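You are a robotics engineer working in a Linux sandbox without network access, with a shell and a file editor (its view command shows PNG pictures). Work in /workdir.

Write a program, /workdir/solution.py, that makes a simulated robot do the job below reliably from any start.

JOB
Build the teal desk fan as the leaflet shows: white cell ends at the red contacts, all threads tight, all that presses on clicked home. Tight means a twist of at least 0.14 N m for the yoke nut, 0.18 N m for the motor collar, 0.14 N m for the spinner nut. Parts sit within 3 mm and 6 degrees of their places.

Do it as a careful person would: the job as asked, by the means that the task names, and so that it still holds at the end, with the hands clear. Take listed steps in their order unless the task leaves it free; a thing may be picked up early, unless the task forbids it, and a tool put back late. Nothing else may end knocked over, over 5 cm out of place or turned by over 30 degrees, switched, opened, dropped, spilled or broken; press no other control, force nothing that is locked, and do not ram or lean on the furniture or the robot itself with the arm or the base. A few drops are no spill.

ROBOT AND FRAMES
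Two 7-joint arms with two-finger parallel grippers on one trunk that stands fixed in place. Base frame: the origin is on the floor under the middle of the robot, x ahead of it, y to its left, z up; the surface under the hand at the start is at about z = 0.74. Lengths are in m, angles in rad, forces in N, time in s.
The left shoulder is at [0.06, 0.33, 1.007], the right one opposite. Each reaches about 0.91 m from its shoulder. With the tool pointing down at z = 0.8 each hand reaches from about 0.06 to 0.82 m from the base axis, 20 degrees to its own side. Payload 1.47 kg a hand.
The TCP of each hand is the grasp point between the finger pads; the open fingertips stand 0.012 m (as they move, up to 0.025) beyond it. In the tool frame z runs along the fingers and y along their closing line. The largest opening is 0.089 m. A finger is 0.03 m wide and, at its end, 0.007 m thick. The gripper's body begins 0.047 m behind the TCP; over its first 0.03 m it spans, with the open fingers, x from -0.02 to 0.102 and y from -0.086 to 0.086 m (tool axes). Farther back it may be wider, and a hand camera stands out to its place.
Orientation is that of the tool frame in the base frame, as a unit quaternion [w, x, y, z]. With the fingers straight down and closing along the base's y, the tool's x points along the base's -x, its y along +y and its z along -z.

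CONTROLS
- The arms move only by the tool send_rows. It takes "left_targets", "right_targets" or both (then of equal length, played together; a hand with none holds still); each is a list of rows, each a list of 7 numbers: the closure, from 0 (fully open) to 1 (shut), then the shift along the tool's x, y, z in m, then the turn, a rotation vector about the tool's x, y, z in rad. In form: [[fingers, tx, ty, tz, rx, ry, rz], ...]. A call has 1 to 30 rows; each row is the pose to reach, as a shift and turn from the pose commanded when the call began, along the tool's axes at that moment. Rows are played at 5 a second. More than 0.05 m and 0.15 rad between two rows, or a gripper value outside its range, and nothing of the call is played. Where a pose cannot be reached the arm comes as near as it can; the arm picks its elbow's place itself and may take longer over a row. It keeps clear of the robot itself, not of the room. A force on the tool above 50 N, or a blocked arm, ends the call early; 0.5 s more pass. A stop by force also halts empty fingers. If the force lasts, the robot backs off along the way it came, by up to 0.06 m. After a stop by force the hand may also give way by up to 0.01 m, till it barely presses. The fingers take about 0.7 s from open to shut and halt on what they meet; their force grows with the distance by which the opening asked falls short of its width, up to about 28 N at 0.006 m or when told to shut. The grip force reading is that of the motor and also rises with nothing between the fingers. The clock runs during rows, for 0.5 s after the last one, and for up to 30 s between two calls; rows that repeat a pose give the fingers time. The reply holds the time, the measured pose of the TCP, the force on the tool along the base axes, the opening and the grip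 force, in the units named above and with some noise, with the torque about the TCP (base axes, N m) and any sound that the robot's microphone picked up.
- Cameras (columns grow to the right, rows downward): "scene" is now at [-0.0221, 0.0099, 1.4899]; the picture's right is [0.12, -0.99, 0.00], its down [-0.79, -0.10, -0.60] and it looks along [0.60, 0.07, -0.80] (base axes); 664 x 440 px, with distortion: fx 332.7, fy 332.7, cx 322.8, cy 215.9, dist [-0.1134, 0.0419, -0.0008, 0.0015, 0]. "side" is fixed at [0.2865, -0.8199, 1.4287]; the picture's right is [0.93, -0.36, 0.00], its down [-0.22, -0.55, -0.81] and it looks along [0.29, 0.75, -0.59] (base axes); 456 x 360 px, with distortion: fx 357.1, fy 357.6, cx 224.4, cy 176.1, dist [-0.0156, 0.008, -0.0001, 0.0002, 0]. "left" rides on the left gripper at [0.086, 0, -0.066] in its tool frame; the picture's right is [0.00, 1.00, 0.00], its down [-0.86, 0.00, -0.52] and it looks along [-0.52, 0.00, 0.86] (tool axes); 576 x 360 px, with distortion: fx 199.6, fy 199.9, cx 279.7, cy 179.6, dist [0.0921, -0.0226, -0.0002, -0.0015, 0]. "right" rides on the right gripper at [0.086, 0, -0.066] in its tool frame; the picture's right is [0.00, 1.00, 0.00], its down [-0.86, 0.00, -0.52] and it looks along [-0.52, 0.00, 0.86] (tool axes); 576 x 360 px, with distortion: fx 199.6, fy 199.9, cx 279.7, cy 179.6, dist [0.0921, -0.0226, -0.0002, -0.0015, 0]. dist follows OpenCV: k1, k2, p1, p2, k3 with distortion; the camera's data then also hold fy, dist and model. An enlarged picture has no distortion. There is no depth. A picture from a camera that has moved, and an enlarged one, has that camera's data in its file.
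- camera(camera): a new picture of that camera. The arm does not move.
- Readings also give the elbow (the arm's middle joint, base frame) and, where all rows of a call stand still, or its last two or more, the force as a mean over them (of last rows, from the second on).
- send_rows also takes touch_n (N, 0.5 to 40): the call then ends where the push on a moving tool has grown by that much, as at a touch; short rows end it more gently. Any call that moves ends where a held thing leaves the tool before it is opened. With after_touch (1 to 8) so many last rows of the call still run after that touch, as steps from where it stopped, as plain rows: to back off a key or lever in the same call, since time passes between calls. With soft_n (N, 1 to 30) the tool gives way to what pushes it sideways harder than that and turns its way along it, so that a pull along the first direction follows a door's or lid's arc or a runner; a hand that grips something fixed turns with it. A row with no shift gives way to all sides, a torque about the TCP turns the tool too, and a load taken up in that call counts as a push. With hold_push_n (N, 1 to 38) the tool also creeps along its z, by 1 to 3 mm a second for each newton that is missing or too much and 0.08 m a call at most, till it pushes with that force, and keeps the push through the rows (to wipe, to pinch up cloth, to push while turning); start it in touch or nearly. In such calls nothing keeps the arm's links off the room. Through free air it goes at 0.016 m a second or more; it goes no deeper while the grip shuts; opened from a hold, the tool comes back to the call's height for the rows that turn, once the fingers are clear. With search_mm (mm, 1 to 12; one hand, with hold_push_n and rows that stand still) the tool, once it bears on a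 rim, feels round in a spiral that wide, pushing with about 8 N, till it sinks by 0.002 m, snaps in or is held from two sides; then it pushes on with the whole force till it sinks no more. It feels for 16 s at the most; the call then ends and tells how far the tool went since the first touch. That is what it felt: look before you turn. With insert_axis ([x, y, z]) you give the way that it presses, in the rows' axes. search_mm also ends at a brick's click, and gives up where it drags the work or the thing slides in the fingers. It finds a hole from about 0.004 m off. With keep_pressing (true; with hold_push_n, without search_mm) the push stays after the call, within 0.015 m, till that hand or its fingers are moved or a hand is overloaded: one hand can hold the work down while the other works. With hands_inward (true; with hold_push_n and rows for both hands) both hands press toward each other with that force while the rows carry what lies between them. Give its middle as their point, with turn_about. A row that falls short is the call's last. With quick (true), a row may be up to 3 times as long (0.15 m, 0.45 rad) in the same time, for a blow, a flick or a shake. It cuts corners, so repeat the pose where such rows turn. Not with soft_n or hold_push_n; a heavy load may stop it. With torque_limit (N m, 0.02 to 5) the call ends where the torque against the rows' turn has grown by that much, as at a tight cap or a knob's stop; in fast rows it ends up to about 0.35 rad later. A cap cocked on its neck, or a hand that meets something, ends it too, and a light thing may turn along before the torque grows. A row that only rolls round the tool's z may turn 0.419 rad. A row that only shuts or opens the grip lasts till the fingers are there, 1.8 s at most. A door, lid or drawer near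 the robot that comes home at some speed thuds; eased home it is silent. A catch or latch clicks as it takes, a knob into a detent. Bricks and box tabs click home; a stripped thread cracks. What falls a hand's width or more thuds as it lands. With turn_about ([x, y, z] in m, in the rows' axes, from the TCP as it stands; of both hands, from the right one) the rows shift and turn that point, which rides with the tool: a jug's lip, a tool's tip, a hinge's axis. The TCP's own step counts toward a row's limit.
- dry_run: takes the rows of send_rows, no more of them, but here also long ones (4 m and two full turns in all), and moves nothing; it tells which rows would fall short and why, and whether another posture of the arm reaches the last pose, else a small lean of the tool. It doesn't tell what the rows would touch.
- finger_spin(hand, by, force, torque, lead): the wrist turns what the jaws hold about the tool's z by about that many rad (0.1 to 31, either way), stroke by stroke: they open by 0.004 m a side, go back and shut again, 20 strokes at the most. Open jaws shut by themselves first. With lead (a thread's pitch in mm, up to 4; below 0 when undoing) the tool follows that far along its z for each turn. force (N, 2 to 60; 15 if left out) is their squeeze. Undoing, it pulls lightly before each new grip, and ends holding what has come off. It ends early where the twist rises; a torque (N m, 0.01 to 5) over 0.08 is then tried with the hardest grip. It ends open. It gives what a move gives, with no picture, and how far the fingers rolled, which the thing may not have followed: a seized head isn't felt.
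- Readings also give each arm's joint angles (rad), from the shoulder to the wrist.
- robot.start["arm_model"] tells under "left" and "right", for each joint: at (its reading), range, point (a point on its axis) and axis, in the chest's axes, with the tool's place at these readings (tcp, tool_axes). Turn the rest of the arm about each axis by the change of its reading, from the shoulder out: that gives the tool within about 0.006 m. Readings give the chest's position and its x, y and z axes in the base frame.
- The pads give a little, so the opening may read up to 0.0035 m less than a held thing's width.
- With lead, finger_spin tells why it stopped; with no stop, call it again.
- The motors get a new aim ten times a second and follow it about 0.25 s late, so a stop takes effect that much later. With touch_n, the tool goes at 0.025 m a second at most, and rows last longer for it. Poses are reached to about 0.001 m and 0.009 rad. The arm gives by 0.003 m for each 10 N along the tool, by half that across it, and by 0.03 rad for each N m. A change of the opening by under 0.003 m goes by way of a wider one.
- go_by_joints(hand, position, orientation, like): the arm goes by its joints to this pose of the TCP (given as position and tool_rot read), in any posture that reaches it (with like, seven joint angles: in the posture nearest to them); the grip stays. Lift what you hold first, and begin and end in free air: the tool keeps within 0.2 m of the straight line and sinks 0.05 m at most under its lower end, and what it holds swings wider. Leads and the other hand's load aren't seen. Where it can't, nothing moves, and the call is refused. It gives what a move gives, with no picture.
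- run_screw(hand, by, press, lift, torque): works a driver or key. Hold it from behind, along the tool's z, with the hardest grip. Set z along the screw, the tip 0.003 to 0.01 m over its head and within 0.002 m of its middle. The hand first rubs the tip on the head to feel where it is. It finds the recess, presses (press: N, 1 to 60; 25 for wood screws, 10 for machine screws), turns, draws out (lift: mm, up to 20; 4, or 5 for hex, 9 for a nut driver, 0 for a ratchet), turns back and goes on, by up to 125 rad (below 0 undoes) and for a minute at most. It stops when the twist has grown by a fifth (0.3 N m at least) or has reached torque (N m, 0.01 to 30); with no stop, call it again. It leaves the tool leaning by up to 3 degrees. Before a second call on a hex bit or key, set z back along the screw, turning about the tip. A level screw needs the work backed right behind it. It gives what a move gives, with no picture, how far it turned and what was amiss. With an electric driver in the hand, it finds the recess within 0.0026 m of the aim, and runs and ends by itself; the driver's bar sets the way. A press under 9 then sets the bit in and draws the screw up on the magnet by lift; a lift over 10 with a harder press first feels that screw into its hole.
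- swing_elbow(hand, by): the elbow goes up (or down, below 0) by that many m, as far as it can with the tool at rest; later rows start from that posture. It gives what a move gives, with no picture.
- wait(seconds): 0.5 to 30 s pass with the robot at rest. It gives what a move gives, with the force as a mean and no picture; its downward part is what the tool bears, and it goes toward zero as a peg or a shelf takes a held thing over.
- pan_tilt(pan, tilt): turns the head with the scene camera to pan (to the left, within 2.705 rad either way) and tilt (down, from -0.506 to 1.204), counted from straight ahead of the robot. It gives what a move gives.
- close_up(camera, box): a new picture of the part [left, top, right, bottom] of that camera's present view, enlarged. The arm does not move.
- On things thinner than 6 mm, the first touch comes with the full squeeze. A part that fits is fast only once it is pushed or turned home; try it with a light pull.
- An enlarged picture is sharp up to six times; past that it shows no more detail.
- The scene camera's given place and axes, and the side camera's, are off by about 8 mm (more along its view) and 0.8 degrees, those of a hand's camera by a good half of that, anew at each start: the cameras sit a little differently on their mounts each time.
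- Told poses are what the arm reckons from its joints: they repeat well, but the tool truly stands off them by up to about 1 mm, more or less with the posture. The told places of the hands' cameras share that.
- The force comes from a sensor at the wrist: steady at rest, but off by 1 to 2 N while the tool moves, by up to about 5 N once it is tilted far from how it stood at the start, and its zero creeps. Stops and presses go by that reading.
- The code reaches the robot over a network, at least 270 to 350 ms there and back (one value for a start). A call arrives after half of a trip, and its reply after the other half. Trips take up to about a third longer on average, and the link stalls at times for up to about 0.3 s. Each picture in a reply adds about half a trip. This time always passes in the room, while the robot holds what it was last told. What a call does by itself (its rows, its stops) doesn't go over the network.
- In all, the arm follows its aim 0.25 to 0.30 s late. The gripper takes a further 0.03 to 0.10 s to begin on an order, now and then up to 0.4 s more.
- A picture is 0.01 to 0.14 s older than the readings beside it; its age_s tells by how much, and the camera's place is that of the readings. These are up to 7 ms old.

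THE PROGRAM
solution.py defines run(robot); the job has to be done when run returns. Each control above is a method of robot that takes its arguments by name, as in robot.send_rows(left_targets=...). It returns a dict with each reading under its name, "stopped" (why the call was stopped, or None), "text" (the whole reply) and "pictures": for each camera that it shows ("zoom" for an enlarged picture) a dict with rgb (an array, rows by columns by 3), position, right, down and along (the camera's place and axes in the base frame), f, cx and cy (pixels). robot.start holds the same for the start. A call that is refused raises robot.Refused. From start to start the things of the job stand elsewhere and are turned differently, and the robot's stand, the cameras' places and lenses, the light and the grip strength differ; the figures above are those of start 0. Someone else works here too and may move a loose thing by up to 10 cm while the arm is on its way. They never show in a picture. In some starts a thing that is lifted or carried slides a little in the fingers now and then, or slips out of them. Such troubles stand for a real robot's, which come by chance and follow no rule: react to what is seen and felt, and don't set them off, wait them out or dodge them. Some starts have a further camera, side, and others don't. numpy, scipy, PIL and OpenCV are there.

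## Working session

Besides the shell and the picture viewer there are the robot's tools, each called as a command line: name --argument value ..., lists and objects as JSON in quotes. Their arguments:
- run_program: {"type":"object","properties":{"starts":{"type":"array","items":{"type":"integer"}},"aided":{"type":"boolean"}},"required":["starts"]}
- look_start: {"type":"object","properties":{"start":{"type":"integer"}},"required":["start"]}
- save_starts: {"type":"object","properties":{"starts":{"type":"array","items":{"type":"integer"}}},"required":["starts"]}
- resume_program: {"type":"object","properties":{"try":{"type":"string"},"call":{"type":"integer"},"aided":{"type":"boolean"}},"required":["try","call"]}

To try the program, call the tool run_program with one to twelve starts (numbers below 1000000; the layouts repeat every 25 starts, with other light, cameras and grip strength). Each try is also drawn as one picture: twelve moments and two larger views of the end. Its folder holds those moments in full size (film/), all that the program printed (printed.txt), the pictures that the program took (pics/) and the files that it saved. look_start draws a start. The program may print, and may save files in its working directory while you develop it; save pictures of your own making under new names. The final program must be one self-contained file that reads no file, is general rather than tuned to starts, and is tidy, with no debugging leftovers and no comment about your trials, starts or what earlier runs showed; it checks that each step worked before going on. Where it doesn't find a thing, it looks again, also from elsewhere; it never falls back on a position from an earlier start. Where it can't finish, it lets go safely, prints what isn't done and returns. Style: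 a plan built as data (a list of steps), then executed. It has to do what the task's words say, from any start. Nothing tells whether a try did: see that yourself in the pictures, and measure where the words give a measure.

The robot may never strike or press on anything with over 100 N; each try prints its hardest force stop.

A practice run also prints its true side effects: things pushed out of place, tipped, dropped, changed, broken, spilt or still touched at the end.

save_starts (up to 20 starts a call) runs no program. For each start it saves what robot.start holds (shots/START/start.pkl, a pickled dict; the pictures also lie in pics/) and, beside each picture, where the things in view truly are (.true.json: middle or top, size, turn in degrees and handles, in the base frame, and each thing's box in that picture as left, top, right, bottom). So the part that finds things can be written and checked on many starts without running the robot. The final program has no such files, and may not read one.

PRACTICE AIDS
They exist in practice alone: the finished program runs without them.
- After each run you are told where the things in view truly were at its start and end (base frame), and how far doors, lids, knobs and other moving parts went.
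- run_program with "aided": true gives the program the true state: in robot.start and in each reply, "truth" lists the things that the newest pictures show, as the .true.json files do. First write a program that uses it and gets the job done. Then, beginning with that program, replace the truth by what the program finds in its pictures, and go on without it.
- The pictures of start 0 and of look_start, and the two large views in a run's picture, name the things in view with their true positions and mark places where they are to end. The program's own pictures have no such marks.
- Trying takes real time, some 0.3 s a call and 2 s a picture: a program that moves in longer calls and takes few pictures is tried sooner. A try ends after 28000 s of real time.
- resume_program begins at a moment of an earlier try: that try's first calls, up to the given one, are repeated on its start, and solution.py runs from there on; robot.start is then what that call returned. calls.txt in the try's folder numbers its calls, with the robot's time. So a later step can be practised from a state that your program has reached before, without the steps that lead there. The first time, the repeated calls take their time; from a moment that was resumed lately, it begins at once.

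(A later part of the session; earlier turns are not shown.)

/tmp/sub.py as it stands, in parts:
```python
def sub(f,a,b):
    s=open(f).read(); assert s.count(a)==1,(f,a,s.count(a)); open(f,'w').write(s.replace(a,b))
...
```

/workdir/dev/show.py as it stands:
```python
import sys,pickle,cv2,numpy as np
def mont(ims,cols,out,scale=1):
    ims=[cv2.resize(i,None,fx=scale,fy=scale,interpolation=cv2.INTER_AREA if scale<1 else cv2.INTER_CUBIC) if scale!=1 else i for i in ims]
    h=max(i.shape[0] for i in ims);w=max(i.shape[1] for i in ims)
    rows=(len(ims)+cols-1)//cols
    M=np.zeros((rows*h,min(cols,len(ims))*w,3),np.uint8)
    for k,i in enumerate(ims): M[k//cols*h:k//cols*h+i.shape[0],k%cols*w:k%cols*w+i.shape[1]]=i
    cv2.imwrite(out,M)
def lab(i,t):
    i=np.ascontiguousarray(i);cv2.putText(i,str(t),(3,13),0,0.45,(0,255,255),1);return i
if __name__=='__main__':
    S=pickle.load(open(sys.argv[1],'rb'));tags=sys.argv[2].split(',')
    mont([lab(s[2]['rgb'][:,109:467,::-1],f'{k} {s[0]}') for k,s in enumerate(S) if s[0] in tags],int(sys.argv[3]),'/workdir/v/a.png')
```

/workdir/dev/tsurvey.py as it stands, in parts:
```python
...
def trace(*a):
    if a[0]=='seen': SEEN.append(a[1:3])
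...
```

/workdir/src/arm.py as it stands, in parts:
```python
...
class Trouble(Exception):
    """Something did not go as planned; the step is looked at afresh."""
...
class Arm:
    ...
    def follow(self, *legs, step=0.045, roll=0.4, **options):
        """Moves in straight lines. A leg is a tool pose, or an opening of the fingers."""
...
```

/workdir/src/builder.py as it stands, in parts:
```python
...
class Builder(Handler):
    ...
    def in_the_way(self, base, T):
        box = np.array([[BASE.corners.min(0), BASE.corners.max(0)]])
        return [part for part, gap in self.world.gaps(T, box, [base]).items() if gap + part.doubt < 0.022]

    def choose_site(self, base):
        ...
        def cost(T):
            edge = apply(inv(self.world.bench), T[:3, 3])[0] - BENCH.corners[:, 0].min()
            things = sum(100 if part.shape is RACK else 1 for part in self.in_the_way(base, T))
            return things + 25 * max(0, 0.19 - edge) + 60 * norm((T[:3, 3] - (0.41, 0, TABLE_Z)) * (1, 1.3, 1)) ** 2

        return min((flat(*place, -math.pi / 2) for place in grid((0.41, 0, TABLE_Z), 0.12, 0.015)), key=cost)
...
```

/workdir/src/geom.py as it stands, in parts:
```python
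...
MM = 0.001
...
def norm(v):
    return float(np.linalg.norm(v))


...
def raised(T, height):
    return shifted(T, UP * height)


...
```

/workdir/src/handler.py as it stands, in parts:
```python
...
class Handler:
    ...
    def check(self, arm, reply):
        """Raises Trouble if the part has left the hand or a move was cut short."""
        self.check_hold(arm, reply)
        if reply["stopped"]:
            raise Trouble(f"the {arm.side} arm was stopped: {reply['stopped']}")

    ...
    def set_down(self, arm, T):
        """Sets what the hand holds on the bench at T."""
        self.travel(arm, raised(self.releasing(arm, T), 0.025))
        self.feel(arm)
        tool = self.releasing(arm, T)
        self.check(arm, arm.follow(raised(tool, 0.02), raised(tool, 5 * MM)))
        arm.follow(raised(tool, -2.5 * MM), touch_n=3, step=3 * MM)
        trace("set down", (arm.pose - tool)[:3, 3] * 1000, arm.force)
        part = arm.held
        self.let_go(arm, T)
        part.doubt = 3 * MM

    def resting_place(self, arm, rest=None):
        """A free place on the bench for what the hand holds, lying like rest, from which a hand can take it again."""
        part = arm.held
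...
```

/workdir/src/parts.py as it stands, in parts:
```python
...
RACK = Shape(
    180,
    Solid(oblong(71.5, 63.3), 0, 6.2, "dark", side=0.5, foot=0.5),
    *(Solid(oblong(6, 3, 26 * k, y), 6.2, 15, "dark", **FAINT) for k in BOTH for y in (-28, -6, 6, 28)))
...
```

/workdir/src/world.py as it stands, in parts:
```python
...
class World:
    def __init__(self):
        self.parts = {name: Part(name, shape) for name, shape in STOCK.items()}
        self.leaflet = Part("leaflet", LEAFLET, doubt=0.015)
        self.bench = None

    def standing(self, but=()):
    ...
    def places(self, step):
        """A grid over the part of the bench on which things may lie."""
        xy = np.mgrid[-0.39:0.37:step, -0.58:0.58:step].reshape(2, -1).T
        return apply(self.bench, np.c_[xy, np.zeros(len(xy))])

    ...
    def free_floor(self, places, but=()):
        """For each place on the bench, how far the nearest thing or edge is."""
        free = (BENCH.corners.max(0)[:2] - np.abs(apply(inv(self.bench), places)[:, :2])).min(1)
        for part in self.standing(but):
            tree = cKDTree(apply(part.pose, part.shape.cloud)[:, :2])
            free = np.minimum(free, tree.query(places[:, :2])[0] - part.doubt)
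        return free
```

```bash
cd /workdir/dev; cat hooks.py build.py ck.py; python build.py; cd ..; wc -l solution.py
```

```text
# ---- development only ----
import os, pickle, time, json, traceback
np.set_printoptions(precision=2, suppress=True, linewidth=200)
DEV = dict(calls=0, clock=0.0, n=0, t0=time.time())
CONFIG = __CONFIG__
LOG = open('log.txt', 'w')


def trace(*a):
    pic = next((x for x in a if isinstance(x, Picture)), None)
    sight = next((x for x in a if isinstance(x, Fit)), None)
    shape = next((x for x in a if isinstance(x, Shape)), None)
    tag = ''
    if pic is not None and sight is not None and a[0] != 'seen':
        DEV['n'] += 1
        tag = f"#{DEV['n']}"
        os.makedirs('fits', exist_ok=True)
        im = cv2.resize(pic.rgb[..., ::-1].astype(np.uint8), None, fx=1.5, fy=1.5, interpolation=cv2.INTER_CUBIC)
        view = sight.views[0]
        to_camera = inv(pic.camera) @ sight.pose
        if len(view.points):
            good = (np.abs(view.misses(to_camera)) < 1.5 * max(1, 0.25 * MM / view.grain)) & (view.weight > 0)
            for p, ok in zip(pic.pixels(apply(to_camera, view.points)), good):
                q = ((p + 0.5) * 1.5 - 0.5) * 16
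                cv2.circle(im, (int(q[0]), int(q[1])), 12, (0, 255, 255) if ok else (255, 0, 255), -1, cv2.LINE_AA, 4)
        cv2.putText(im, f'{tag} {a[0]} {a[1]}', (4, 16), 0, 0.55, (0, 255, 255), 1)
        cv2.imwrite(f"fits/{DEV['n']:03d}_{a[0]}_{a[1]}.jpg", im, [1, 92])
        names = {v: k for k, v in globals().items() if isinstance(v, Shape)}
        pickle.dump(dict(rgb=pic.rgb.astype(np.uint8), told=pic.told, camera=pic.camera, f=pic.f, centre=pic.centre, cast=pic.cast,
                         pose=sight.pose, shape=names.get(shape), call=DEV['calls'],
                         screens=[(next((n for s, n in names.items() if s.solids is solids), None), inv(b)) for solids, b in pic.screens],
                         arms=[(x.pose, x.gap) for x in DEV['builder'].arms]),
                    open(f"fits/{DEV['n']:03d}.pkl", 'wb'))
    words = [f'{x:.2f}' if isinstance(x, float) else str(x) for x in a if not isinstance(x, (Picture, Fit, Shape))]
    LOG.write(f"[{DEV['calls']} {DEV['clock']:.0f}s] {' '.join(words)} {tag}\n")
    LOG.flush()


class Counted:
    def __init__(self, robot):
        self.robot, self.Refused = robot, robot.Refused
        self.start = robot.start

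    def __getattr__(self, name):
        def call(**kw):
            DEV['calls'] += 1
            reply = getattr(self.robot, name)(**kw)
            DEV['clock'] = reply.get('clock', DEV['clock'])
            DEV['reply'] = reply
            with open('replies.txt', 'a') as f:
                f.write(f"[{DEV['calls']}] {name} {({k: v for k, v in kw.items() if 'targets' not in k})} {[(len(v), np.round(v[-1], 4).tolist()) for k, v in kw.items() if 'targets' in k]}\n{reply['text']}\n")
            if reply.get('truth'):
                DEV['truth'] = reply['truth']
            return reply
        return call


class Saver(pickle.Pickler):
    def persistent_id(self, x):
        if isinstance(x, Counted):
            return 'robot'
        if isinstance(x, Shape):
            return next(k for k, v in globals().items() if v is x)
        if isinstance(x, Step):
            return str(PLAN.index(x))
        if isinstance(x, type) and globals().get(x.__name__) is x:
            return x.__name__
        return None


class Loader(pickle.Unpickler):
    def persistent_load(self, k):
        return DEV['robot'] if k == 'robot' else PLAN[int(k)] if k.isdigit() else globals()[k]


def checkpoint(builder, number):
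    view = builder.eyes.survey_view
    if view is not None:
        view.rgb = view.smooth = view.taken = None
        view.clues, view.screens = {}, []
    Saver(open(f'ck_{number}.pkl', 'wb')).dump((builder.__dict__, number, DEV['calls']))
    trace('CHECKPOINT', number, 'call', DEV['calls'], 'real', round(time.time() - DEV['t0']))


_init, _carry_out, _clear = Builder.__init__, Builder.carry_out, Builder.clear_hands


def dev_init(builder, robot):
    _init(builder, robot)
    DEV['builder'], DEV['first'] = builder, 0
    if CONFIG.get('resume'):
        state, DEV['first'], DEV['calls'] = Loader(open(CONFIG['resume'], 'rb')).load()
        builder.__dict__.update(state)


def dev_carry_out(builder, step):
    number = PLAN.index(step)
    if number < DEV['first']:
        return True
    checkpoint(builder, number)
    if number >= CONFIG.get('until', 99):
        return False
    trace('=== STEP', number, step.title)
    return _carry_out(builder, step)


Builder.__init__, Builder.carry_out = dev_init, dev_carry_out
_run = run


def run(robot):
    DEV['robot'] = Counted(robot)
    if CONFIG.get('resume'):
        DEV['robot'].start = pickle.load(open('/workdir/shots/0/start.pkl', 'rb'))
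    try:
        _run(DEV['robot'])
    except Exception:
        print(traceback.format_exc()[-1200:])
    checkpoint(DEV['builder'], 99)
    print('calls', DEV['calls'], 'real', round(time.time() - DEV['t0']), 'cpu', round(time.process_time()))
import sys,re,ast
# build.py [resume=path] [until=N] [extra=file] | final
FILES=('geom','shape','parts','picture','detect','arm','world','eyes','grips','handler','builder')
src=''.join(open(f'/workdir/src/{f}.py').read() for f in FILES)
if sys.argv[1:]==['final']:
    lines=src.split('\n'); drop=set()
    for node in ast.walk(ast.parse(src)):
        if isinstance(node,ast.Expr) and isinstance(node.value,ast.Call) and getattr(node.value.func,'id','')=='trace':
            drop|=set(range(node.lineno-1,node.end_lineno))
    src='\n'.join(l for i,l in enumerate(lines) if i not in drop)
    src=re.sub(r'\n{4,}','\n\n\n',src)
    assert 'trace' not in src and 'CONFIG' not in src
else:
    cfg={k:(int(v) if v.isdigit() else v) for k,v in (a.split('=') for a in sys.argv[1:])}
    if 'resume' in cfg: cfg['resume']='/workdir/runs/'+cfg['resume']
    src+=open('/workdir/dev/hooks.py').read().replace('__CONFIG__',repr(cfg))
    if 'extra' in cfg: src+=open('/workdir/dev/'+cfg['extra']).read()
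compile(src,'solution.py','exec')
open('/workdir/solution.py','w').write(src)
import sys,os,pickle
sys.path.insert(0,'/workdir/dev')
FILES=('geom','shape','parts','picture','detect','arm','world','eyes','grips','handler','builder')
os.makedirs('/tmp/ck',exist_ok=True); os.chdir('/tmp/ck')
for f in FILES: exec(compile(open(f'/workdir/src/{f}.py').read(),f'/workdir/src/{f}.py','exec'))
exec(open('/workdir/dev/hooks.py').read().replace('__CONFIG__','{}'))
from show import mont,lab
def trace(*a): print(*[round(x,3) if isinstance(x,float) else x for x in a if not isinstance(x,(Fit,Picture,Shape))])
def load(path):
    DEV['robot']=None
    b=Builder.__new__(Builder)
    b.__dict__.update(Loader(open('/workdir/runs/'+path,'rb')).load()[0]); DEV['builder']=b
    return b
def loadfit(path):
    d=pickle.load(open('/workdir/runs/'+path,'rb'))
    t=d['told']
    p=Picture(dict(rgb=d['rgb'],position=t[:3,3],right=t[:3,0],down=t[:3,1],along=t[:3,2],f=d['f'],cx=d['centre'][0],cy=d['centre'][1]),inv(t)@d['camera'],d['cast'])
    for n,T in d['screens']:
        if n: p.screen(globals()[n],T)
        else: p.screen(fingers_shape(round(min(d['arms'],key=lambda a:norm(a[0][:3,3]-T[:3,3]))[1],3)),T)
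    return p,d
def draw(im,pic,shape,T,col=(0,255,255),k=1,off=(0,0)):
    ev=EdgeView(shape,pic,inv(pic.camera)@T)
    for p in pic.project(apply(T,ev.points)):
        q=((p-off+0.5)*k-0.5)*16; cv2.circle(im,(int(q[0]),int(q[1])),10,col,-1,cv2.LINE_AA,4)
2387 solution.py
```

```bash
cd /workdir/src; cat grips.py parts.py; sed -n 1,94p geom.py
```

```text
# --------------------------------------------------------------------------
# Ways to take hold of the parts
# --------------------------------------------------------------------------

@dataclass(frozen=True)
class Grip:
    """The fingers close on width round the place at, their tips as low as tip (mm, in the part's frame).

    turns are the sides (degrees) on which the hand's camera may be.
    """
    width: float
    tip: float
    turns: tuple = (0,)
    at: tuple = (0, 0)
    cost: float = 0.0

    def tool(self, turn, lean=0.0):
        """The tool's pose in the part's frame."""
        heel = 11.5 * np.clip(lean / 0.6, -1, 1)
        height = self.tip + (15.5 - abs(heel)) * abs(math.sin(lean))
        tips = tool_down(self.at[0] * MM, self.at[1] * MM, height * MM, math.radians(turn), lean)
        return tips @ pose((heel * MM, 0, -fingertip(self.width * MM)))


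EVERY_SIDE = tuple(range(0, 360, 15))

FITTING_GRIPS = {
    BASE: [Grip(73.3, 12.5, (90, 270), (0, -4))],
    WEIGHT: [Grip(64, 10.5, (0,)), Grip(12, 12, (90,), cost=0.5)],
    CELL: [Grip(18.4, 3.5, (0, 180))],
    BOARD: [Grip(49.7, 15, (90,)), Grip(21.2, 7, (0,), cost=1.0)],
    SHELL: [Grip(8, 33.5, EVERY_SIDE, (0, 14))],
    KNOB: [Grip(20, 3)],
    YOKE: [Grip(8, 68, (90, 270), (76, 0))],
    NUT: [Grip(30, 5)],
    DRUM: [Grip(38, 7, (90,)), Grip(38, 7, (60, 75, 105, 120), cost=0.5), Grip(38, 7, (0, 30, 150), cost=1.0)],
    CLIP: [Grip(31, 4, (0, 180), (6, 0))],
    MOTOR: [Grip(22, 17.5, (90,))],
    COLLAR: [Grip(46.3, 4)],
    IMPELLER: [Grip(26, 12.7, (0, 18, 36, 54))],
    SPINNER: [Grip(22.4, 2.5)],
    GRILLE: [Grip(42.2, 25)],
    CAP: [Grip(38, 6.5)],
}

FETCHING_GRIPS = {
    **FITTING_GRIPS,
    WEIGHT: [Grip(12, 3, (90,)), Grip(64, 3, (0,), cost=0.3)],
    CELL: [Grip(18.4, tip, (0, 180), (x, 0), abs(x) / 20 + tip / 5) for x in (0, -12, 12, -24, 24) for tip in (3.5, 6.5)],
    BOARD: [Grip(49.7, 12, (90,)), Grip(21.2, 3, (0,))],
    YOKE: [Grip(8, 55, (90, 270), (76, 0)), Grip(26, 55, (0, 180), (76, 0), cost=0.3)],
    DRUM: [Grip(38, 6, EVERY_SIDE[:12])],
    CLIP: [Grip(14, 2.5, (90,)), Grip(31, 2.5, (0,))],
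    MOTOR: [Grip(22, 4, (90,)), Grip(28, 4, (0, 15, 30, 150, 165))],
    CAP: [Grip(38, 2.5)],
}

HANDLES = {YOKE: slice(1, 3), BOARD: slice(2), COLLAR: slice(1, 2)}



def likenesses(shape, T):
    """The poses in which a shape looks as it does at T."""
    step = shape.period or math.radians(15)
    return [T @ flat(yaw=k * step) for k in range(round(2 * math.pi / step))]


def toppled(T):
    return tilt_of(T) > 0.6


@dataclass
class Grasp:
    """hold is the part's pose in the tool's frame. The fingers may meet it up to slack sooner than at width."""
    arm: Arm
    part: Part
    tool: np.ndarray
    hold: np.ndarray
    width: float
    cost: float
    slack: float = 0.0
    gap: float = OPEN
    near: bool = False

    @property
    def depth(self):
        """How far the hand must draw back for its fingertips to be clear of the part."""
        return fingertip(self.width) - apply(self.hold, self.part.shape.corners)[:, 2].min()

    @property
    def lookout(self):
        return backed(self.tool, max(self.depth + 0.035, 0.9 * self.part.shape.radius + 0.01))


def named_grasps(arm, part, grips, leans=(0.0,), skews=(0,)):
    """The grasps that grips stand for. With a skew (degrees) the closing fingers turn the part into line."""
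    for grip, lean, skew in itertools.product(grips, leans, skews):
        slack = 0.7 * MM * abs(skew) if part.shape.period else 0.0
        for turn in grip.turns:
            tool, hold = grip.tool(turn + skew, lean), inv(grip.tool(turn, lean))
            for T in likenesses(part.shape, part.pose):
                yield Grasp(arm, part, T @ tool, hold, grip.width * MM, grip.cost + 2 * lean + abs(skew) / 10, slack)


def toppled_grasps(arm, part, leans):
    """Grasps whose closing line is the axis about which the part has fallen over."""
    top, shape = part.pose[:3, 2], part.shape
    floor = apply(part.pose, shape.corners)[:, 2].min()
    if top[2] > -0.8:
        headings = [math.atan2(top[1], top[0]) + k * math.pi for k in (0, 1)]
    else:
        headings = yaw_of(part.pose) + np.arange(0, 2 * math.pi, shape.period or math.radians(15))
    for solid, heading, lean in itertools.product(shape.solids[HANDLES.get(shape, slice(1))], headings, leans):
        corners = apply(inv(flat(yaw=heading)) @ part.pose, solid.corners)
        x, y, z = (corners.min(0) + corners.max(0)) / 2
        grip = Grip(np.ptp(corners[:, 1]) / MM, max(2.5, (z - floor) / MM - 12))
        tool = flat(yaw=heading) @ flat(x, y, floor) @ grip.tool(0, lean)
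        yield Grasp(arm, part, tool, inv(tool) @ part.pose, grip.width * MM, abs(lean))


# --------------------------------------------------------------------------
# The things on the bench (mm; the origin is the middle of the underside)
# --------------------------------------------------------------------------

BOTH = (-1, 1)
CELL_ROWS = (-4, 30)
ALONG_X = pose((0, 0, 9.2 * MM), (0, math.pi / 2, 0))
FAINT = dict(top=0.3, side=0.0, foot=0.0)
BLANK = dict(top=0.0, side=0.0, foot=0.0)

BASE = Shape(
    360,
    Solid(oblong(137.5, 127.5), 0, 4.5, "teal", top=0.3, side=0.7, foot=0.6),
    Solid(oblong(132.5, 122.5, corner=5), 4.5, 12.6, "teal", [oblong(128.4, 118.4, corner=3)], top=0.5, side=0, foot=0),
    *(Solid(oblong(52, 8, 0, y), 4, 7.6, "dark") for y in CELL_ROWS),
    *(Solid(oblong(4.2, 16, 34.95 * k, y), 4, 20.75, "red" if k > 0 else "dark") for y in CELL_ROWS for k in BOTH),
    *(Solid(oblong(5.8, 2.8, 22 * i, y + 11.1 * k), 4, 17.2, "dark") for y in CELL_ROWS for i in BOTH for k in BOTH),
    *(Solid(oblong(17.5, 69.7, 52 * k, 14), 4, 10.5, "teal", [oblong(15.5, 67.5, 52 * k, 14)], **FAINT) for k in BOTH),
    *(Solid(oblong(3.6, 28, 40.5 * k, -42), 4, 11.8, "teal", **FAINT) for k in BOTH))

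WEIGHT = Shape(180, Solid(oblong(12.1, 64), 0, 19.9, "light", mirror=True, side=0.4, foot=0.3, fillet=0.8))

CELL = Shape(
    360,
    Solid(disc(18.5), -32.3, 24.5, "purple", top=0.5, foot=1.0, frame=ALONG_X),
    Solid(disc(18.5), 24.5, 31.6, "light", foot=0.5, fillet=0.2, frame=ALONG_X),
    Solid(disc(8), 31.6, 33, frame=ALONG_X, **BLANK))

BOARD = Shape(
    180,
    Solid(oblong(75.8, 24), 0, 2.4, "lime", side=0, foot=0.1),
    Solid(oblong(13.7, 21.2), 2.4, 11.5, "dark", foot=0.5),
    *(Solid(oblong(11.9, 12, 22 * k), 2.4, 9.6, "light", mirror=True, side=0.2, foot=0.1) for k in BOTH),
    *(Solid(disc(5.9, 22 * k), 9.6, 36, "light", mirror=True, side=0.4) for k in BOTH))

SHELL = Shape(
    360,
    Solid(oblong(136.6, 126.2, corner=5.7), 0, 27.25, "teal", side=0.5, fillet=2.0),
    *(Solid(disc(8.75, 22 * k, -42), 27.25, 27.3, "dark", top=3.0, side=0, foot=0) for k in BOTH),
    Solid(oblong(18, 18, 0, 14), 27.3, 31.5, "teal", top=0.7, side=0.5, foot=0.5),
    Solid(disc(8, 0, 14), 32.7, 48.3, "grey", top=0.3, side=1.5),
    Solid(disc(6, 0, 14), 48.3, 49.7, top=0.7, side=0, foot=0))

KNOB = Shape(0, Solid(disc(20.4), 0, 13.7, "light", side=0.4, fillet=0.8))

YOKE = Shape(
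    180,
    Solid(oblong(144, 26), 0, 5.6, "light", [oblong(18.8, 18.8)], side=0.3),
    *(Solid(oblong(8, 26, 76 * k), 0, 94.3, "light", top=0.2) for k in BOTH),
    *(Solid(oblong(8, 7.67, 76 * k, 9.165 * i), 94.3, 109, "light", top=0.3, foot=0) for k in BOTH for i in BOTH),
    *(Solid(oblong(8, 5.7, 76 * k, 10.15 * i), 109, 111, "light", side=0, foot=0) for k in BOTH for i in BOTH))

NUT = Shape(0, Solid(disc(30.2), 4, 16.2, "dark", [disc(8.65)], side=0.4),
            Solid(disc(22), 0, 4, "dark", [disc(8.65)], **FAINT))

DRUM = Shape(
    180,
    Solid(disc(130.4), 0, 51.8, "teal", [disc(125.1)], side=0.5),
    Solid(disc(38), 0, 19.9, "teal", [disc(32.1)], side=0.3, foot=0),
    *(Solid(oblong(3, 16, 12.8 * k), 3, 19.9, "teal", top=0.7, side=0, foot=0) for k in BOTH),
    *(Solid(oblong(6.5, 18.2, 68.25 * k), 25, 39, "teal", top=1.5, side=0.5) for k in BOTH),
    *(Solid(oblong(8.6, 9.9, 75.8 * k), 29.2, 38.7, "teal", top=3.0, side=1.5, foot=1.0) for k in BOTH))

CLIP = Shape(180, Solid(oblong(14.6, 30.8), 0, 6, "dark", top=0.6, side=0.6, foot=1.0),
             Solid(oblong(11.3, 30.3), 6, 13.3, "dark", side=0.6, foot=0))

MOTOR = Shape(
    180,
    Solid(disc(28.1, flats=22), 0, 21.7, "light", mirror=True, side=0.3, foot=0.2, fillet=0.2),
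    Solid(disc(11.9), 21.7, 27, "orange", side=0.7, foot=0.7),
    Solid(disc(5.9), 27, 53.7, "grey", top=0.4, side=0.6, mirror=True))

COLLAR = Shape(0, Solid(disc(46.3), 12, 15, "light", [disc(14.8)], side=0, foot=0),
               Solid(disc(46.3), 0, 12, "light", top=0, side=0.3))

BLADE = np.array([(10.6, -7.8, 0.2), (23.4, -14.1, 0.2), (37.7, -18.5, 0.2), (54.1, -17.6, 0.2),
                  (54.3, 17.6, 11.3), (41.2, 7.8, 11.3), (27.7, 3.5, 11.0), (13.0, 1.7, 11.1)])
IMPELLER = Shape(
    72,
    Solid(disc(26), 0, 19, "grey", [disc(6.6)], side=0.3, foot=0),
    *(Sheet(apply(flat_mm(degrees=72 * k), BLADE), "grey", 0.4) for k in range(5)))

SPINNER = Shape(0, Solid(disc(22.4), 0, 10, "orange", top=0.4, side=0.4),
                Solid(disc(19.9), 10, 12.7, "orange", top=0.7, side=0, foot=0))

GRILLE = Shape(
    0,
    Solid(disc(136.7), 0, 21.9, "light", [disc(125.2)], side=0.5),
    Solid(disc(86.5), 19, 21.9, "light", [disc(82.1)], **FAINT),
    Solid(disc(42.2), 19, 31.5, "light", [disc(30.6)], side=0.2, foot=0))

CAP = Shape(0, Solid(disc(38.3), 6, 13.2, "light", mirror=True, side=0.3, foot=0.2, fillet=0.8),
            Solid(disc(29), 0, 6, **BLANK))

RACK_FLOOR = 6.2 * MM
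RACK = Shape(
    180,
    Solid(oblong(71.5, 63.3), 0, 6.2, "dark", side=0.5, foot=0.5),
    *(Solid(oblong(6, 3, 26 * k, y), 6.2, 15, "dark", **FAINT) for k in BOTH for y in (-28, -6, 6, 28)))

LEAFLET = Shape(360, Solid(oblong(305, 510, 152.5), -3, 0, "light", side=0, foot=0,
                           frame=pose(rotvec=(0, -math.radians(55), 0))))

BENCH = Shape(180, Solid(oblong(845, 1222), -1, 0, "mat", side=0, foot=0))


def grounded(shape, T):
    """How a shape that is turned like T rests over the origin of a level surface."""
    return shifted(T, -np.r_[apply(T, shape.middle)[:2], apply(T, shape.corners)[:, 2].min()])


TOPPLED = {
    WEIGHT: [(0, 90)],
    BOARD: [(108, 0)],
    KNOB: [(90, 0), (180, 0)],
    YOKE: [(90, 0)],
    NUT: [(90, 0), (180, 0)],
    CLIP: [(0, 90), (180, 0)],
    MOTOR: [(0, 90), (90, 0), (0, 104), (108, 0)],
    COLLAR: [(90, 0), (180, 0)],
    SPINNER: [(90, 0), (180, 0)],
    CAP: [(90, 0), (180, 0)],
}


def rests(shape):
    """The ways in which a shape may come to rest, the upright one first."""
    return [np.eye(4)] + [grounded(shape, pose(rotvec=np.radians([*tip, 0]))) for tip in TOPPLED.get(shape, ())]
"""Builds the teal desk fan of the leaflet with a two-armed robot."""
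import copy
import functools
import itertools
import math
import re
from dataclasses import dataclass, field

import cv2
import numpy as np
from numpy.linalg import inv
from scipy.ndimage import maximum_filter1d
from scipy.optimize import least_squares
from scipy.spatial import cKDTree
from scipy.spatial.transform import Rotation
from scipy.stats import qmc

MM = 0.001
TABLE_Z = 0.74
UP = np.array([0.0, 0.0, 1.0])


# --------------------------------------------------------------------------
# Poses (4 x 4 matrices)
# --------------------------------------------------------------------------

def pose(position=(0, 0, 0), rotvec=(0, 0, 0)):
    T = np.eye(4)
    T[:3, :3] = cv2.Rodrigues(np.array(rotvec, float))[0]
    T[:3, 3] = position
    return T


def flat(x=0.0, y=0.0, z=0.0, yaw=0.0):
    c, s = math.cos(yaw), math.sin(yaw)
    return np.array([[c, -s, 0, x], [s, c, 0, y], [0, 0, 1, z], [0, 0, 0, 1.0]])


def flat_mm(x=0.0, y=0.0, z=0.0, degrees=0.0):
    return flat(x * MM, y * MM, z * MM, math.radians(degrees))


def apply(T, points):
    return np.asarray(points) @ T[:3, :3].T + T[:3, 3]


def rotvec(T):
    return Rotation.from_matrix(T[:3, :3]).as_rotvec()


def twist(T):
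    return np.r_[T[:3, 3], rotvec(T)]


def nudge(six):
    return pose(six[:3], six[3:])


def yaw_of(T):
    return math.atan2(T[1, 0], T[0, 0])


def tilt_of(T):
    return math.acos(min(1.0, max(-1.0, T[2, 2])))


def wrap(angle, period=2 * math.pi):
    return (angle + period / 2) % period - period / 2


def norm(v):
    return float(np.linalg.norm(v))


def shifted(T, shift):
    out = T.copy()
    out[:3, 3] += shift
    return out


def raised(T, height):
    return shifted(T, UP * height)


def ramp(x, zero, one):
    return np.clip((x - zero) / (one - zero), 0, 1)


def grid(centre, radius, step):
    """Places on a level square grid within a circle."""
    count = int(radius / step)
    xy = np.mgrid[-count:count + 1, -count:count + 1].reshape(2, -1).T * step
    xy = xy[np.linalg.norm(xy, axis=1) <= radius + 1e-9]
    return np.c_[xy, np.zeros(len(xy))] + centre
```

```bash
cd /workdir; cat src/shape.py | sed -n 1,189p
```

```text
# --------------------------------------------------------------------------
# Shapes: outlines (mm) drawn up between two heights
# --------------------------------------------------------------------------

def oblong(width, depth, x=0.0, y=0.0, corner=0.0):
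    signs = ((1, 1), (-1, 1), (-1, -1), (1, -1))
    if not corner:
        return np.array(signs) * [width / 2, depth / 2] + [x, y]
    arcs = []
    for k, sign in enumerate(signs):
        angles = np.radians(90 * k + np.linspace(0, 90, 5))
        middle = np.array(sign) * [width / 2 - corner, depth / 2 - corner] + [x, y]
        arcs.append(middle + corner * np.c_[np.cos(angles), np.sin(angles)])
    return np.vstack(arcs)


def disc(diameter, x=0.0, y=0.0, flats=None):
    """A circle, or with flats one that is cut to that width along x."""
    if flats is None:
        angles = np.linspace(0, 2 * math.pi, 48 if diameter > 35 else 24, endpoint=False)
    else:
        start = math.acos(flats / diameter)
        half = np.linspace(start, math.pi - start, 10)
        angles = np.r_[half, half + math.pi]
    return diameter / 2 * np.c_[np.cos(angles), np.sin(angles)] + [x, y]


class Solid:
    """An outline, perhaps with holes, between two heights.

    top, side and foot say how far these edges can be trusted in a picture; fillet is their radius.
    Flanks that mirror their surroundings have no colour of their own.
    """

    def __init__(self, outline, low, high, colour=None, holes=(), top=1.0, side=1.0, foot=0.3,
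                 fillet=0.0, mirror=False, frame=np.eye(4)):
        self.loops = [outline * MM] + [hole[::-1] * MM for hole in holes]
        self.low, self.high, self.fillet = low * MM, high * MM, fillet * MM
        self.colour, self.mirror = colour, mirror
        self.trust = (top, side, foot)
        self.frame = frame
        self.starts = np.vstack(self.loops)
        self.spans = np.vstack([np.roll(loop, -1, 0) - loop for loop in self.loops])
        self.lengths = np.linalg.norm(self.spans, axis=1)
        self.outward = self.spans[:, ::-1] * [1, -1] / self.lengths[:, None]
        counts = np.cumsum([0] + [len(loop) for loop in self.loops])
        self.before = np.concatenate([np.roll(np.arange(a, b), 1) for a, b in zip(counts, counts[1:])])
        self.corners = apply(frame, [(*xy, z) for xy in self.loops[0] for z in (self.low, self.high)])
        self.centred = np.ptp(np.linalg.norm(self.corners[:, :2], axis=1)) < 1e-6 and len(outline) > 20

    def around(self, spacing):
        """Evenly spaced places on the outline, and the stretch that each lies on."""
        ends = np.cumsum(self.lengths)
        count = max(4, int(ends[-1] / spacing))
        along = (np.arange(count) + 0.5) * ends[-1] / count
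        k = np.searchsorted(ends, along)
        return self.starts[k] + self.spans[k] * (1 - (ends[k] - along) / self.lengths[k])[:, None], k

    def heights(self, spacing):
        count = max(1, int((self.high - self.low) / spacing))
        return self.low + (np.arange(count) + 0.5) * (self.high - self.low) / count

    def inside(self, spacing):
        """Evenly spaced places within the outline."""
        low, high = self.starts.min(0), self.starts.max(0)
        counts = np.maximum(2, (high - low) // spacing).astype(int)
        xy = low + (np.mgrid[:counts[0], :counts[1]].reshape(2, -1).T + 0.5) * (high - low) / counts
        above = np.c_[xy, np.full(len(xy), self.high + MM)]
        return xy[self.hides(apply(self.frame, above), apply(self.frame, [1e-3, 2e-3, -1e3]))]

    def skin(self, spacing):
        """Points on the faces, with their normals and whether they lie on a flank."""
        (xy, k), inner = self.around(spacing), self.inside(spacing)
        rows = [np.c_[xy, np.full(len(k), z), self.outward[k], np.tile([0, 1], (len(k), 1))]
                for z in self.heights(spacing)]
        rows += [np.c_[inner, np.tile([z, 0, 0, way, 0], (len(inner), 1))]
                 for z, way in ((self.low, -1), (self.high, 1))]
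        rows = np.vstack(rows)
        return apply(self.frame, rows[:, :3]), rows[:, 3:6] @ self.frame[:3, :3].T, rows[:, 6] > 0

    def cloud(self, spacing):
        """Points that stand for the solid when clearances are worked out."""
        xy = np.vstack([self.around(spacing)[0], self.starts[self.lengths > spacing]])
        rims = [np.c_[xy, np.full(len(xy), z)] for z in (self.low, self.high)]
        return np.vstack([apply(self.frame, np.vstack(rims)), self.skin(2 * spacing)[0]])

    def edges(self, eye, spacing):
        """Points, directions, outward directions and trust of the edges that face the eye."""
        eye = apply(inv(self.frame), eye)
        facing = np.sum((eye[:2] - self.starts) * self.outward, 1) > 0
        xy, k = self.around(spacing)
        ways = np.c_[self.spans[k] / self.lengths[k, None], np.zeros(len(k))]
        rows = []
        for z, sign, trust in ((self.high, 1, self.trust[0]), (self.low, -1, self.trust[2])):
            seen = facing[k] | ((eye[2] - z) * sign > 0)
            rows.append(np.c_[xy, np.full(len(k), z), ways, self.outward[k], np.tile([sign, trust], (len(k), 1))][seen])
        sharp = np.sum(self.outward * self.outward[self.before], 1) < 0.8
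        for j in np.flatnonzero((facing != facing[self.before]) | (sharp & facing)):
            out = self.outward[j] + self.outward[self.before[j]]
            rows.append(np.array([[*self.starts[j], z, 0, 0, 1, *out, 0, self.trust[1]] for z in self.heights(spacing)]))
        rows = np.vstack(rows)
        rows = rows[rows[:, 9] > 0]
        turn = self.frame[:3, :3].T
        return apply(self.frame, rows[:, :3]), rows[:, 3:6] @ turn, rows[:, 6:9] @ turn, rows[:, 9]

    def hides(self, points, eye):
        """Whether this solid stands between each point and the eye."""
        back = inv(self.frame)
        points, eye = apply(back, points), apply(back, eye)
        rays = eye - points
        gap = self.starts[None] - points[:, None, :2]
        with np.errstate(divide="ignore", invalid="ignore"):
            cross = rays[:, :1] * self.spans[:, 1] - rays[:, 1:2] * self.spans[:, 0]
            t = (gap[..., 0] * self.spans[:, 1] - gap[..., 1] * self.spans[:, 0]) / cross
            s = (gap[..., 0] * rays[:, 1:2] - gap[..., 1] * rays[:, :1]) / cross
            meets = (s >= 0) & (s < 1)
            z = points[:, 2:] + t * rays[:, 2:]
            hidden = np.any(meets & (t > 0) & (t < 1) & (z > self.low) & (z < self.high), 1)
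            for level in (self.low, self.high):
                at = (level - points[:, 2]) / rays[:, 2]
                hidden |= (at > 0) & (at < 1) & (np.sum(meets & (t > at[:, None]), 1) % 2 == 1)
        return hidden


class Sheet(Solid):
    """A thin, nearly flat face with the given corners."""

    def __init__(self, corners, colour, trust):
        middle = corners.mean(0)
        frame = pose(middle * MM)
        frame[:3, :3] = Rotation.align_vectors([np.cross(corners, np.roll(corners, -1, 0)).sum(0)], [UP])[0].as_matrix()
        level = apply(inv(frame), corners * MM)
        super().__init__(level[:, :2] / MM, -0.1, 0, colour, top=trust, side=0, foot=0, frame=frame)
        self.rim = np.vstack([corners, corners[:1]]) * MM

    def edges(self, eye, spacing):
        xy, k = self.around(spacing)
        ways = np.diff(self.rim, axis=0)[k]
        points = self.rim[k] + ways * (np.linalg.norm(xy - self.starts[k], axis=1) / self.lengths[k])[:, None]
        out = np.c_[self.outward[k], np.zeros(len(k))] @ self.frame[:3, :3].T
        return points, ways / np.linalg.norm(ways, axis=1, keepdims=True), 10 * out, np.full(len(k), self.trust[0])


def hidden_by(solids, points, eye):
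    hidden = np.zeros(len(points), bool)
    for solid in solids:
        if not hidden.all():
            hidden[~hidden] = solid.hides(points[~hidden], eye)
    return hidden


def seen_edges(solids, eye, spacing):
    """The edges that an eye sees, each moved to where its fillet shows it."""
    edges = [solid.edges(eye, spacing) for solid in solids]
    fillets = np.concatenate([np.full(len(edge[0]), solid.fillet) for solid, edge in zip(solids, edges)])
    points, ways, out, trust = (np.concatenate(x) for x in zip(*edges))
    seen = ~hidden_by(solids, points + 0.15 * MM * out, eye)
    aside = np.cross(ways, eye - points)
    aside /= np.linalg.norm(aside, axis=1, keepdims=True) + 1e-12
    lean = np.sum(aside * out, 1, keepdims=True)
    shown = np.where(np.abs(lean) > 1, aside * np.sign(lean), out / math.sqrt(2))
    points = points + (shown - out) * (fillets * (np.linalg.norm(out, axis=1) < 1.5))[:, None]
    return [x[seen] for x in (points, ways, out, trust)]


class Shape:
    """A thing made of solids. It looks the same again after a turn by period (0: after any)."""

    def __init__(self, period, *solids):
        self.period = math.radians(period)
        self.solids = solids
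        self.corners = np.vstack([solid.corners for solid in solids])
        self.middle = (self.corners.min(0) + self.corners.max(0)) / 2
        self.radius = float(np.linalg.norm(self.corners - self.middle, axis=1).max())

    def cloud(self):
        return np.vstack([solid.cloud(max(3 * MM, self.radius / 25)) for solid in self.solids])

    def key(self):
        """The same shape with only those edges trusted that tell how it is turned."""
        solids = [copy.copy(solid) for solid in self.solids]
        for solid in solids:
            if solid.centred:
                solid.trust, solid.colour = (0, 0, 0), None
        return Shape(math.degrees(self.period), *solids)
```

```bash
cd /workdir/src; cat ../dev/sub.py; PYTHONPATH=../dev python - <<'E'
from sub import sub
sub('handler.py','''        trace("set down", (arm.pose - tool)[:3, 3] * 1000, arm.force)
        part = arm.held
''','''        trace("set down", (arm.pose - tool)[:3, 3] * 1000, arm.force)
        part = arm.held
        if (arm.pose - tool)[2, 3] > 4.5 * MM:
            self.world.taken.append(T[:3, 3])
            self.check(arm, arm.follow(raised(tool, 0.04)))
            raise Trouble(f"something lies under the {part.name}")
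''')
sub('handler.py','''        self.check(arm, arm.follow(raised(tool, 0.02), raised(tool, 5 * MM)))
        arm.follow(raised(tool, -2.5 * MM), touch_n=3, step=3 * MM)
''','''        if not arm.follow(raised(tool, 0.02), raised(tool, 5 * MM), touch_n=6)["stopped"]:
            arm.follow(raised(tool, -2.5 * MM), touch_n=3, step=3 * MM)
''')
sub('world.py','''        self.bench = None
''','''        self.bench, self.taken = None, []
''')
sub('world.py','''            free = np.minimum(free, tree.query(places[:, :2])[0] - part.doubt)
''','''            free = np.minimum(free, tree.query(places[:, :2])[0] - part.doubt)
        for place in self.taken:
            free = np.minimum(free, np.linalg.norm(places - place, axis=1) - 0.05)
''')
sub('builder.py','''            things = sum(100 if part.shape is RACK else 1 for part in self.in_the_way(base, T))
''','''            things = sum(100 if part.shape is RACK else 1 for part in self.in_the_way(base, T))
            things += sum(100 * (norm(place - T[:3, 3]) < 0.06) for place in self.world.taken)
''')
E
cd ../dev; python build.py
```

```text
def sub(f,a,b):
    s=open(f).read(); assert s.count(a)==1,(f,a,s.count(a)); open(f,'w').write(s.replace(a,b))
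def between(f,a,b,new):
    s=open(f).read(); assert s.count(a)==1,(f,a,s.count(a)); i=s.index(a); j=s.index(b,i) if b else len(s); open(f,'w').write(s[:i]+new+s[j:])
```

run_program --starts '[2,5,7,4]' --aided true

```text
start 2: the program ran to its end; ended at 316 s after 189 calls; force stops 0; side effects: none; picture: runs/017_start2/film.png
truly, at the start (base frame, m): desk fan base middle [0.476, 0.121, 0.75], turned 177.0 degrees; steel weight middle [0.904, -0.269, 0.75], turned -32.0 degrees; steel weight middle [0.815, -0.231, 0.75], turned 1.0 degrees; fan yoke middle [0.776, -0.274, 0.795], turned -90.0 degrees; fan drum middle [0.748, 0.27, 0.766], turned -89.0 degrees; fan motor middle [0.62, -0.197, 0.767], turned -104.0 degrees; desk fan impeller middle [0.506, 0.322, 0.749], turned 32.0 degrees; fan cell middle [0.601, -0.126, 0.749], turned -89.0 degrees; fan cell middle [0.518, -0.086, 0.755], turned -92.0 degrees; dial board middle [0.391, -0.004, 0.758], turned 13.0 degrees; base shell middle [0.712, 0.046, 0.765], turned -107.0 degrees; control knob middle [0.42, -0.074, 0.747], turned 136.0 degrees; control knob middle [0.547, -0.178, 0.747], turned -168.0 degrees; yoke nut middle [0.593, 0.057, 0.748], turned -106.0 degrees; pivot clip middle [0.516, 0.021, 0.747], turned 62.0 degrees; pivot clip middle [0.492, -0.313, 0.747], turned 8.0 degrees
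truly, at the end (base frame, m): desk fan base middle [0.409, 0.029, 0.75], turned -90.0 degrees; steel weight middle [0.541, -0.449, 0.746], turned 166.0 degrees; steel weight middle [0.423, 0.08, 0.754], turned 90.0 degrees; fan yoke middle [0.646, -0.401, 0.795], turned -97.0 degrees; fan drum middle [0.748, 0.27, 0.766], turned -89.0 degrees; fan motor middle [0.62, -0.197, 0.767], turned -104.0 degrees; desk fan impeller middle [0.506, 0.322, 0.749], turned 32.0 degrees; fan cell middle [0.601, -0.126, 0.749], turned -89.0 degrees; fan cell middle [0.518, -0.086, 0.755], turned -92.0 degrees; dial board middle [0.53, 0.495, 0.758], turned 109.0 degrees; base shell middle [0.712, 0.046, 0.765], turned -107.0 degrees; control knob middle [0.42, -0.074, 0.747], turned 136.0 degrees; control knob middle [0.547, -0.178, 0.747], turned -168.0 degrees; yoke nut middle [0.593, 0.057, 0.748], turned -106.0 degrees; pivot clip middle [0.516, 0.021, 0.747], turned 62.0 degrees; pivot clip middle [0.492, -0.313, 0.747], turned 8.0 degrees
weight: the fingers did not get the weight1
weight: the fingers did not get the weight1
weight: the fingers did not get the weight1
weight: the fingers did not get the weight1
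weight: the fingers did not get the weight1
weight: the fingers did not get the weight1
weight: the fingers did not get the weight1
weight: the fingers did not get the weight1
Not done: weight, cell, cell, dial board, shell, knob, knob, yoke, yoke nut, drum, clip, clip, motor, motor collar, impeller, spinner nut, yoke square on the shell, grille, cap.
calls 189 real 372 cpu 44

start 5: the program ran to its end; ended at 1729 s after 1049 calls; force stops 0; side effects: none; picture: runs/017_start5/film.png
truly, at the start (base frame, m): desk fan base middle [0.618, -0.059, 0.75], turned -2.0 degrees; steel weight middle [0.619, -0.203, 0.75], turned 90.0 degrees; steel weight middle [0.575, -0.291, 0.75], turned 102.0 degrees; fan yoke middle [0.739, -0.403, 0.795], turned -76.0 degrees; fan drum middle [0.676, 0.119, 0.766], turned 93.0 degrees; fan motor middle [0.628, -0.336, 0.767], turned 58.0 degrees; desk fan impeller middle [0.585, 0.342, 0.749], turned -28.0 degrees; fan cell middle [0.541, -0.201, 0.755], turned -95.0 degrees; fan cell middle [0.379, -0.205, 0.749], turned 56.0 degrees; dial board middle [0.405, -0.335, 0.758], turned 46.0 degrees; base shell middle [0.466, 0.058, 0.765], turned 90.0 degrees; control knob middle [0.782, -0.144, 0.747], turned -5.0 degrees; control knob middle [0.435, -0.161, 0.747], turned 45.0 degrees; yoke nut middle [0.393, -0.437, 0.748], turned -154.0 degrees; pivot clip middle [0.905, -0.342, 0.747], turned -54.0 degrees; pivot clip middle [0.468, -0.048, 0.747], turned -68.0 degrees
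truly, at the end (base frame, m): desk fan base middle [0.381, 0.053, 0.75], turned -111.0 degrees; steel weight middle [0.412, 0.096, 0.754], turned 68.0 degrees; steel weight middle [0.375, 0.0, 0.754], turned -111.0 degrees; fan yoke middle [0.394, 0.048, 0.829], turned -114.0 degrees; fan drum middle [0.394, 0.049, 0.866], turned 66.0 degrees; fan motor middle [0.394, 0.048, 0.871], turned 63.0 degrees; desk fan impeller middle [0.394, 0.049, 0.88], turned -72.0 degrees; fan cell middle [0.409, 0.042, 0.758], turned -112.0 degrees; fan cell middle [0.377, 0.054, 0.757], turned -111.0 degrees; dial board middle [0.342, 0.068, 0.766], turned 69.0 degrees; base shell middle [0.381, 0.053, 0.772], turned -112.0 degrees; control knob middle [0.334, 0.048, 0.782], turned 48.0 degrees; control knob middle [0.35, 0.089, 0.782], turned -6.0 degrees; yoke nut middle [0.394, 0.048, 0.788], turned -104.0 degrees; pivot clip middle [0.425, 0.117, 0.887], turned -115.0 degrees; pivot clip middle [0.362, -0.021, 0.887], turned -115.0 degrees
All steps are done.
calls 1049 real 3258 cpu 64

start 7: the program ran to its end; ended at 1496 s after 871 calls; force stops 0; side effects: none; picture: runs/017_start7/film.png
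truly, at the start (base frame, m): desk fan base middle [0.6, -0.01, 0.75], turned -90.0 degrees; steel weight middle [0.404, 0.012, 0.75], turned 79.0 degrees; steel weight middle [0.836, -0.326, 0.75], turned -132.0 degrees; fan yoke middle [0.759, -0.341, 0.795], turned -93.0 degrees; fan drum middle [0.748, 0.143, 0.766], turned -89.0 degrees; fan motor middle [0.511, -0.289, 0.767], turned -60.0 degrees; desk fan impeller middle [0.401, 0.33, 0.749], turned -22.0 degrees; fan cell middle [0.616, -0.126, 0.749], turned -141.0 degrees; fan cell middle [0.623, -0.283, 0.749], turned -87.0 degrees; dial board middle [0.481, -0.065, 0.758], turned -89.0 degrees; base shell middle [0.6, 0.171, 0.765], turned 88.0 degrees; control knob middle [0.707, -0.067, 0.747], turned 46.0 degrees; control knob middle [0.453, 0.131, 0.747], turned 13.0 degrees; yoke nut middle [0.4, -0.347, 0.748], turned 115.0 degrees; pivot clip middle [0.763, -0.069, 0.747], turned -69.0 degrees; pivot clip middle [0.613, -0.208, 0.747], turned -10.0 degrees
truly, at the end (base frame, m): desk fan base middle [0.386, 0.006, 0.75], turned -102.0 degrees; steel weight middle [0.411, 0.053, 0.754], turned 78.0 degrees; steel weight middle [0.389, -0.047, 0.754], turned -103.0 degrees; fan yoke middle [0.399, 0.003, 0.829], turned -105.0 degrees; fan drum middle [0.399, 0.002, 0.866], turned -105.0 degrees; fan motor middle [0.4, 0.003, 0.871], turned -106.0 degrees; desk fan impeller middle [0.4, 0.003, 0.88], turned -62.0 degrees; fan cell middle [0.382, 0.006, 0.757], turned -102.0 degrees; fan cell middle [0.415, -0.001, 0.758], turned -102.0 degrees; dial board middle [0.345, 0.015, 0.766], turned -102.0 degrees; base shell middle [0.386, 0.006, 0.772], turned -102.0 degrees; control knob middle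 [0.34, -0.007, 0.782], turned 19.0 degrees; control knob middle [0.349, 0.036, 0.782], turned 46.0 degrees; yoke nut middle [0.399, 0.003, 0.788], turned 157.0 degrees; pivot clip middle [0.38, -0.071, 0.887], turned -105.0 degrees; pivot clip middle [0.419, 0.076, 0.887], turned 75.0 degrees
base: the weight1 is no longer under the hand
All steps are done.
calls 871 real 2432 cpu 73

start 4: the program ran to its end; ended at 1343 s after 800 calls; force stops 0; side effects: none; picture: runs/017_start4/film.png
truly, at the start (base frame, m): desk fan base middle [0.595, -0.009, 0.75], turned -92.0 degrees; steel weight middle [0.609, -0.129, 0.75], turned 27.0 degrees; steel weight middle [0.587, -0.251, 0.75], turned -102.0 degrees; fan yoke middle [0.754, -0.367, 0.795], turned -96.0 degrees; fan drum middle [0.687, 0.174, 0.766], turned -77.0 degrees; fan motor middle [0.704, -0.048, 0.767], turned 76.0 degrees; desk fan impeller middle [0.423, 0.392, 0.749], turned 50.0 degrees; fan cell middle [0.55, -0.181, 0.755], turned -90.0 degrees; fan cell middle [0.405, -0.114, 0.749], turned 90.0 degrees; dial board middle [0.63, -0.452, 0.758], turned 165.0 degrees; base shell middle [0.378, 0.138, 0.765], turned 88.0 degrees; control knob middle [0.766, -0.2, 0.747], turned 136.0 degrees; control knob middle [0.634, -0.302, 0.747], turned 172.0 degrees; yoke nut middle [0.335, -0.163, 0.748], turned 136.0 degrees; pivot clip middle [0.496, -0.329, 0.747], turned -119.0 degrees; pivot clip middle [0.358, -0.305, 0.747], turned 2.0 degrees
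truly, at the end (base frame, m): desk fan base middle [0.505, -0.023, 0.75], turned -97.0 degrees; steel weight middle [0.526, 0.026, 0.754], turned 83.0 degrees; steel weight middle [0.513, -0.075, 0.754], turned -97.0 degrees; fan yoke middle [0.519, -0.025, 0.829], turned -98.0 degrees; fan drum middle [0.519, -0.025, 0.866], turned -98.0 degrees; fan motor middle [0.519, -0.026, 0.871], turned 81.0 degrees; desk fan impeller middle [0.519, -0.026, 0.88], turned 17.0 degrees; fan cell middle [0.501, -0.022, 0.758], turned -97.0 degrees; fan cell middle [0.535, -0.027, 0.757], turned -97.0 degrees; dial board middle [0.463, -0.018, 0.766], turned 83.0 degrees; base shell middle [0.505, -0.023, 0.772], turned -97.0 degrees; control knob middle [0.461, -0.039, 0.782], turned 38.0 degrees; control knob middle [0.466, 0.004, 0.782], turned -165.0 degrees; yoke nut middle [0.519, -0.025, 0.788], turned 150.0 degrees; pivot clip middle [0.508, -0.1, 0.887], turned -98.0 degrees; pivot clip middle [0.53, 0.05, 0.887], turned 82.0 degrees
shell: the shell has slipped out of the fingers
All steps are done.
calls 800 real 2053 cpu 66
```

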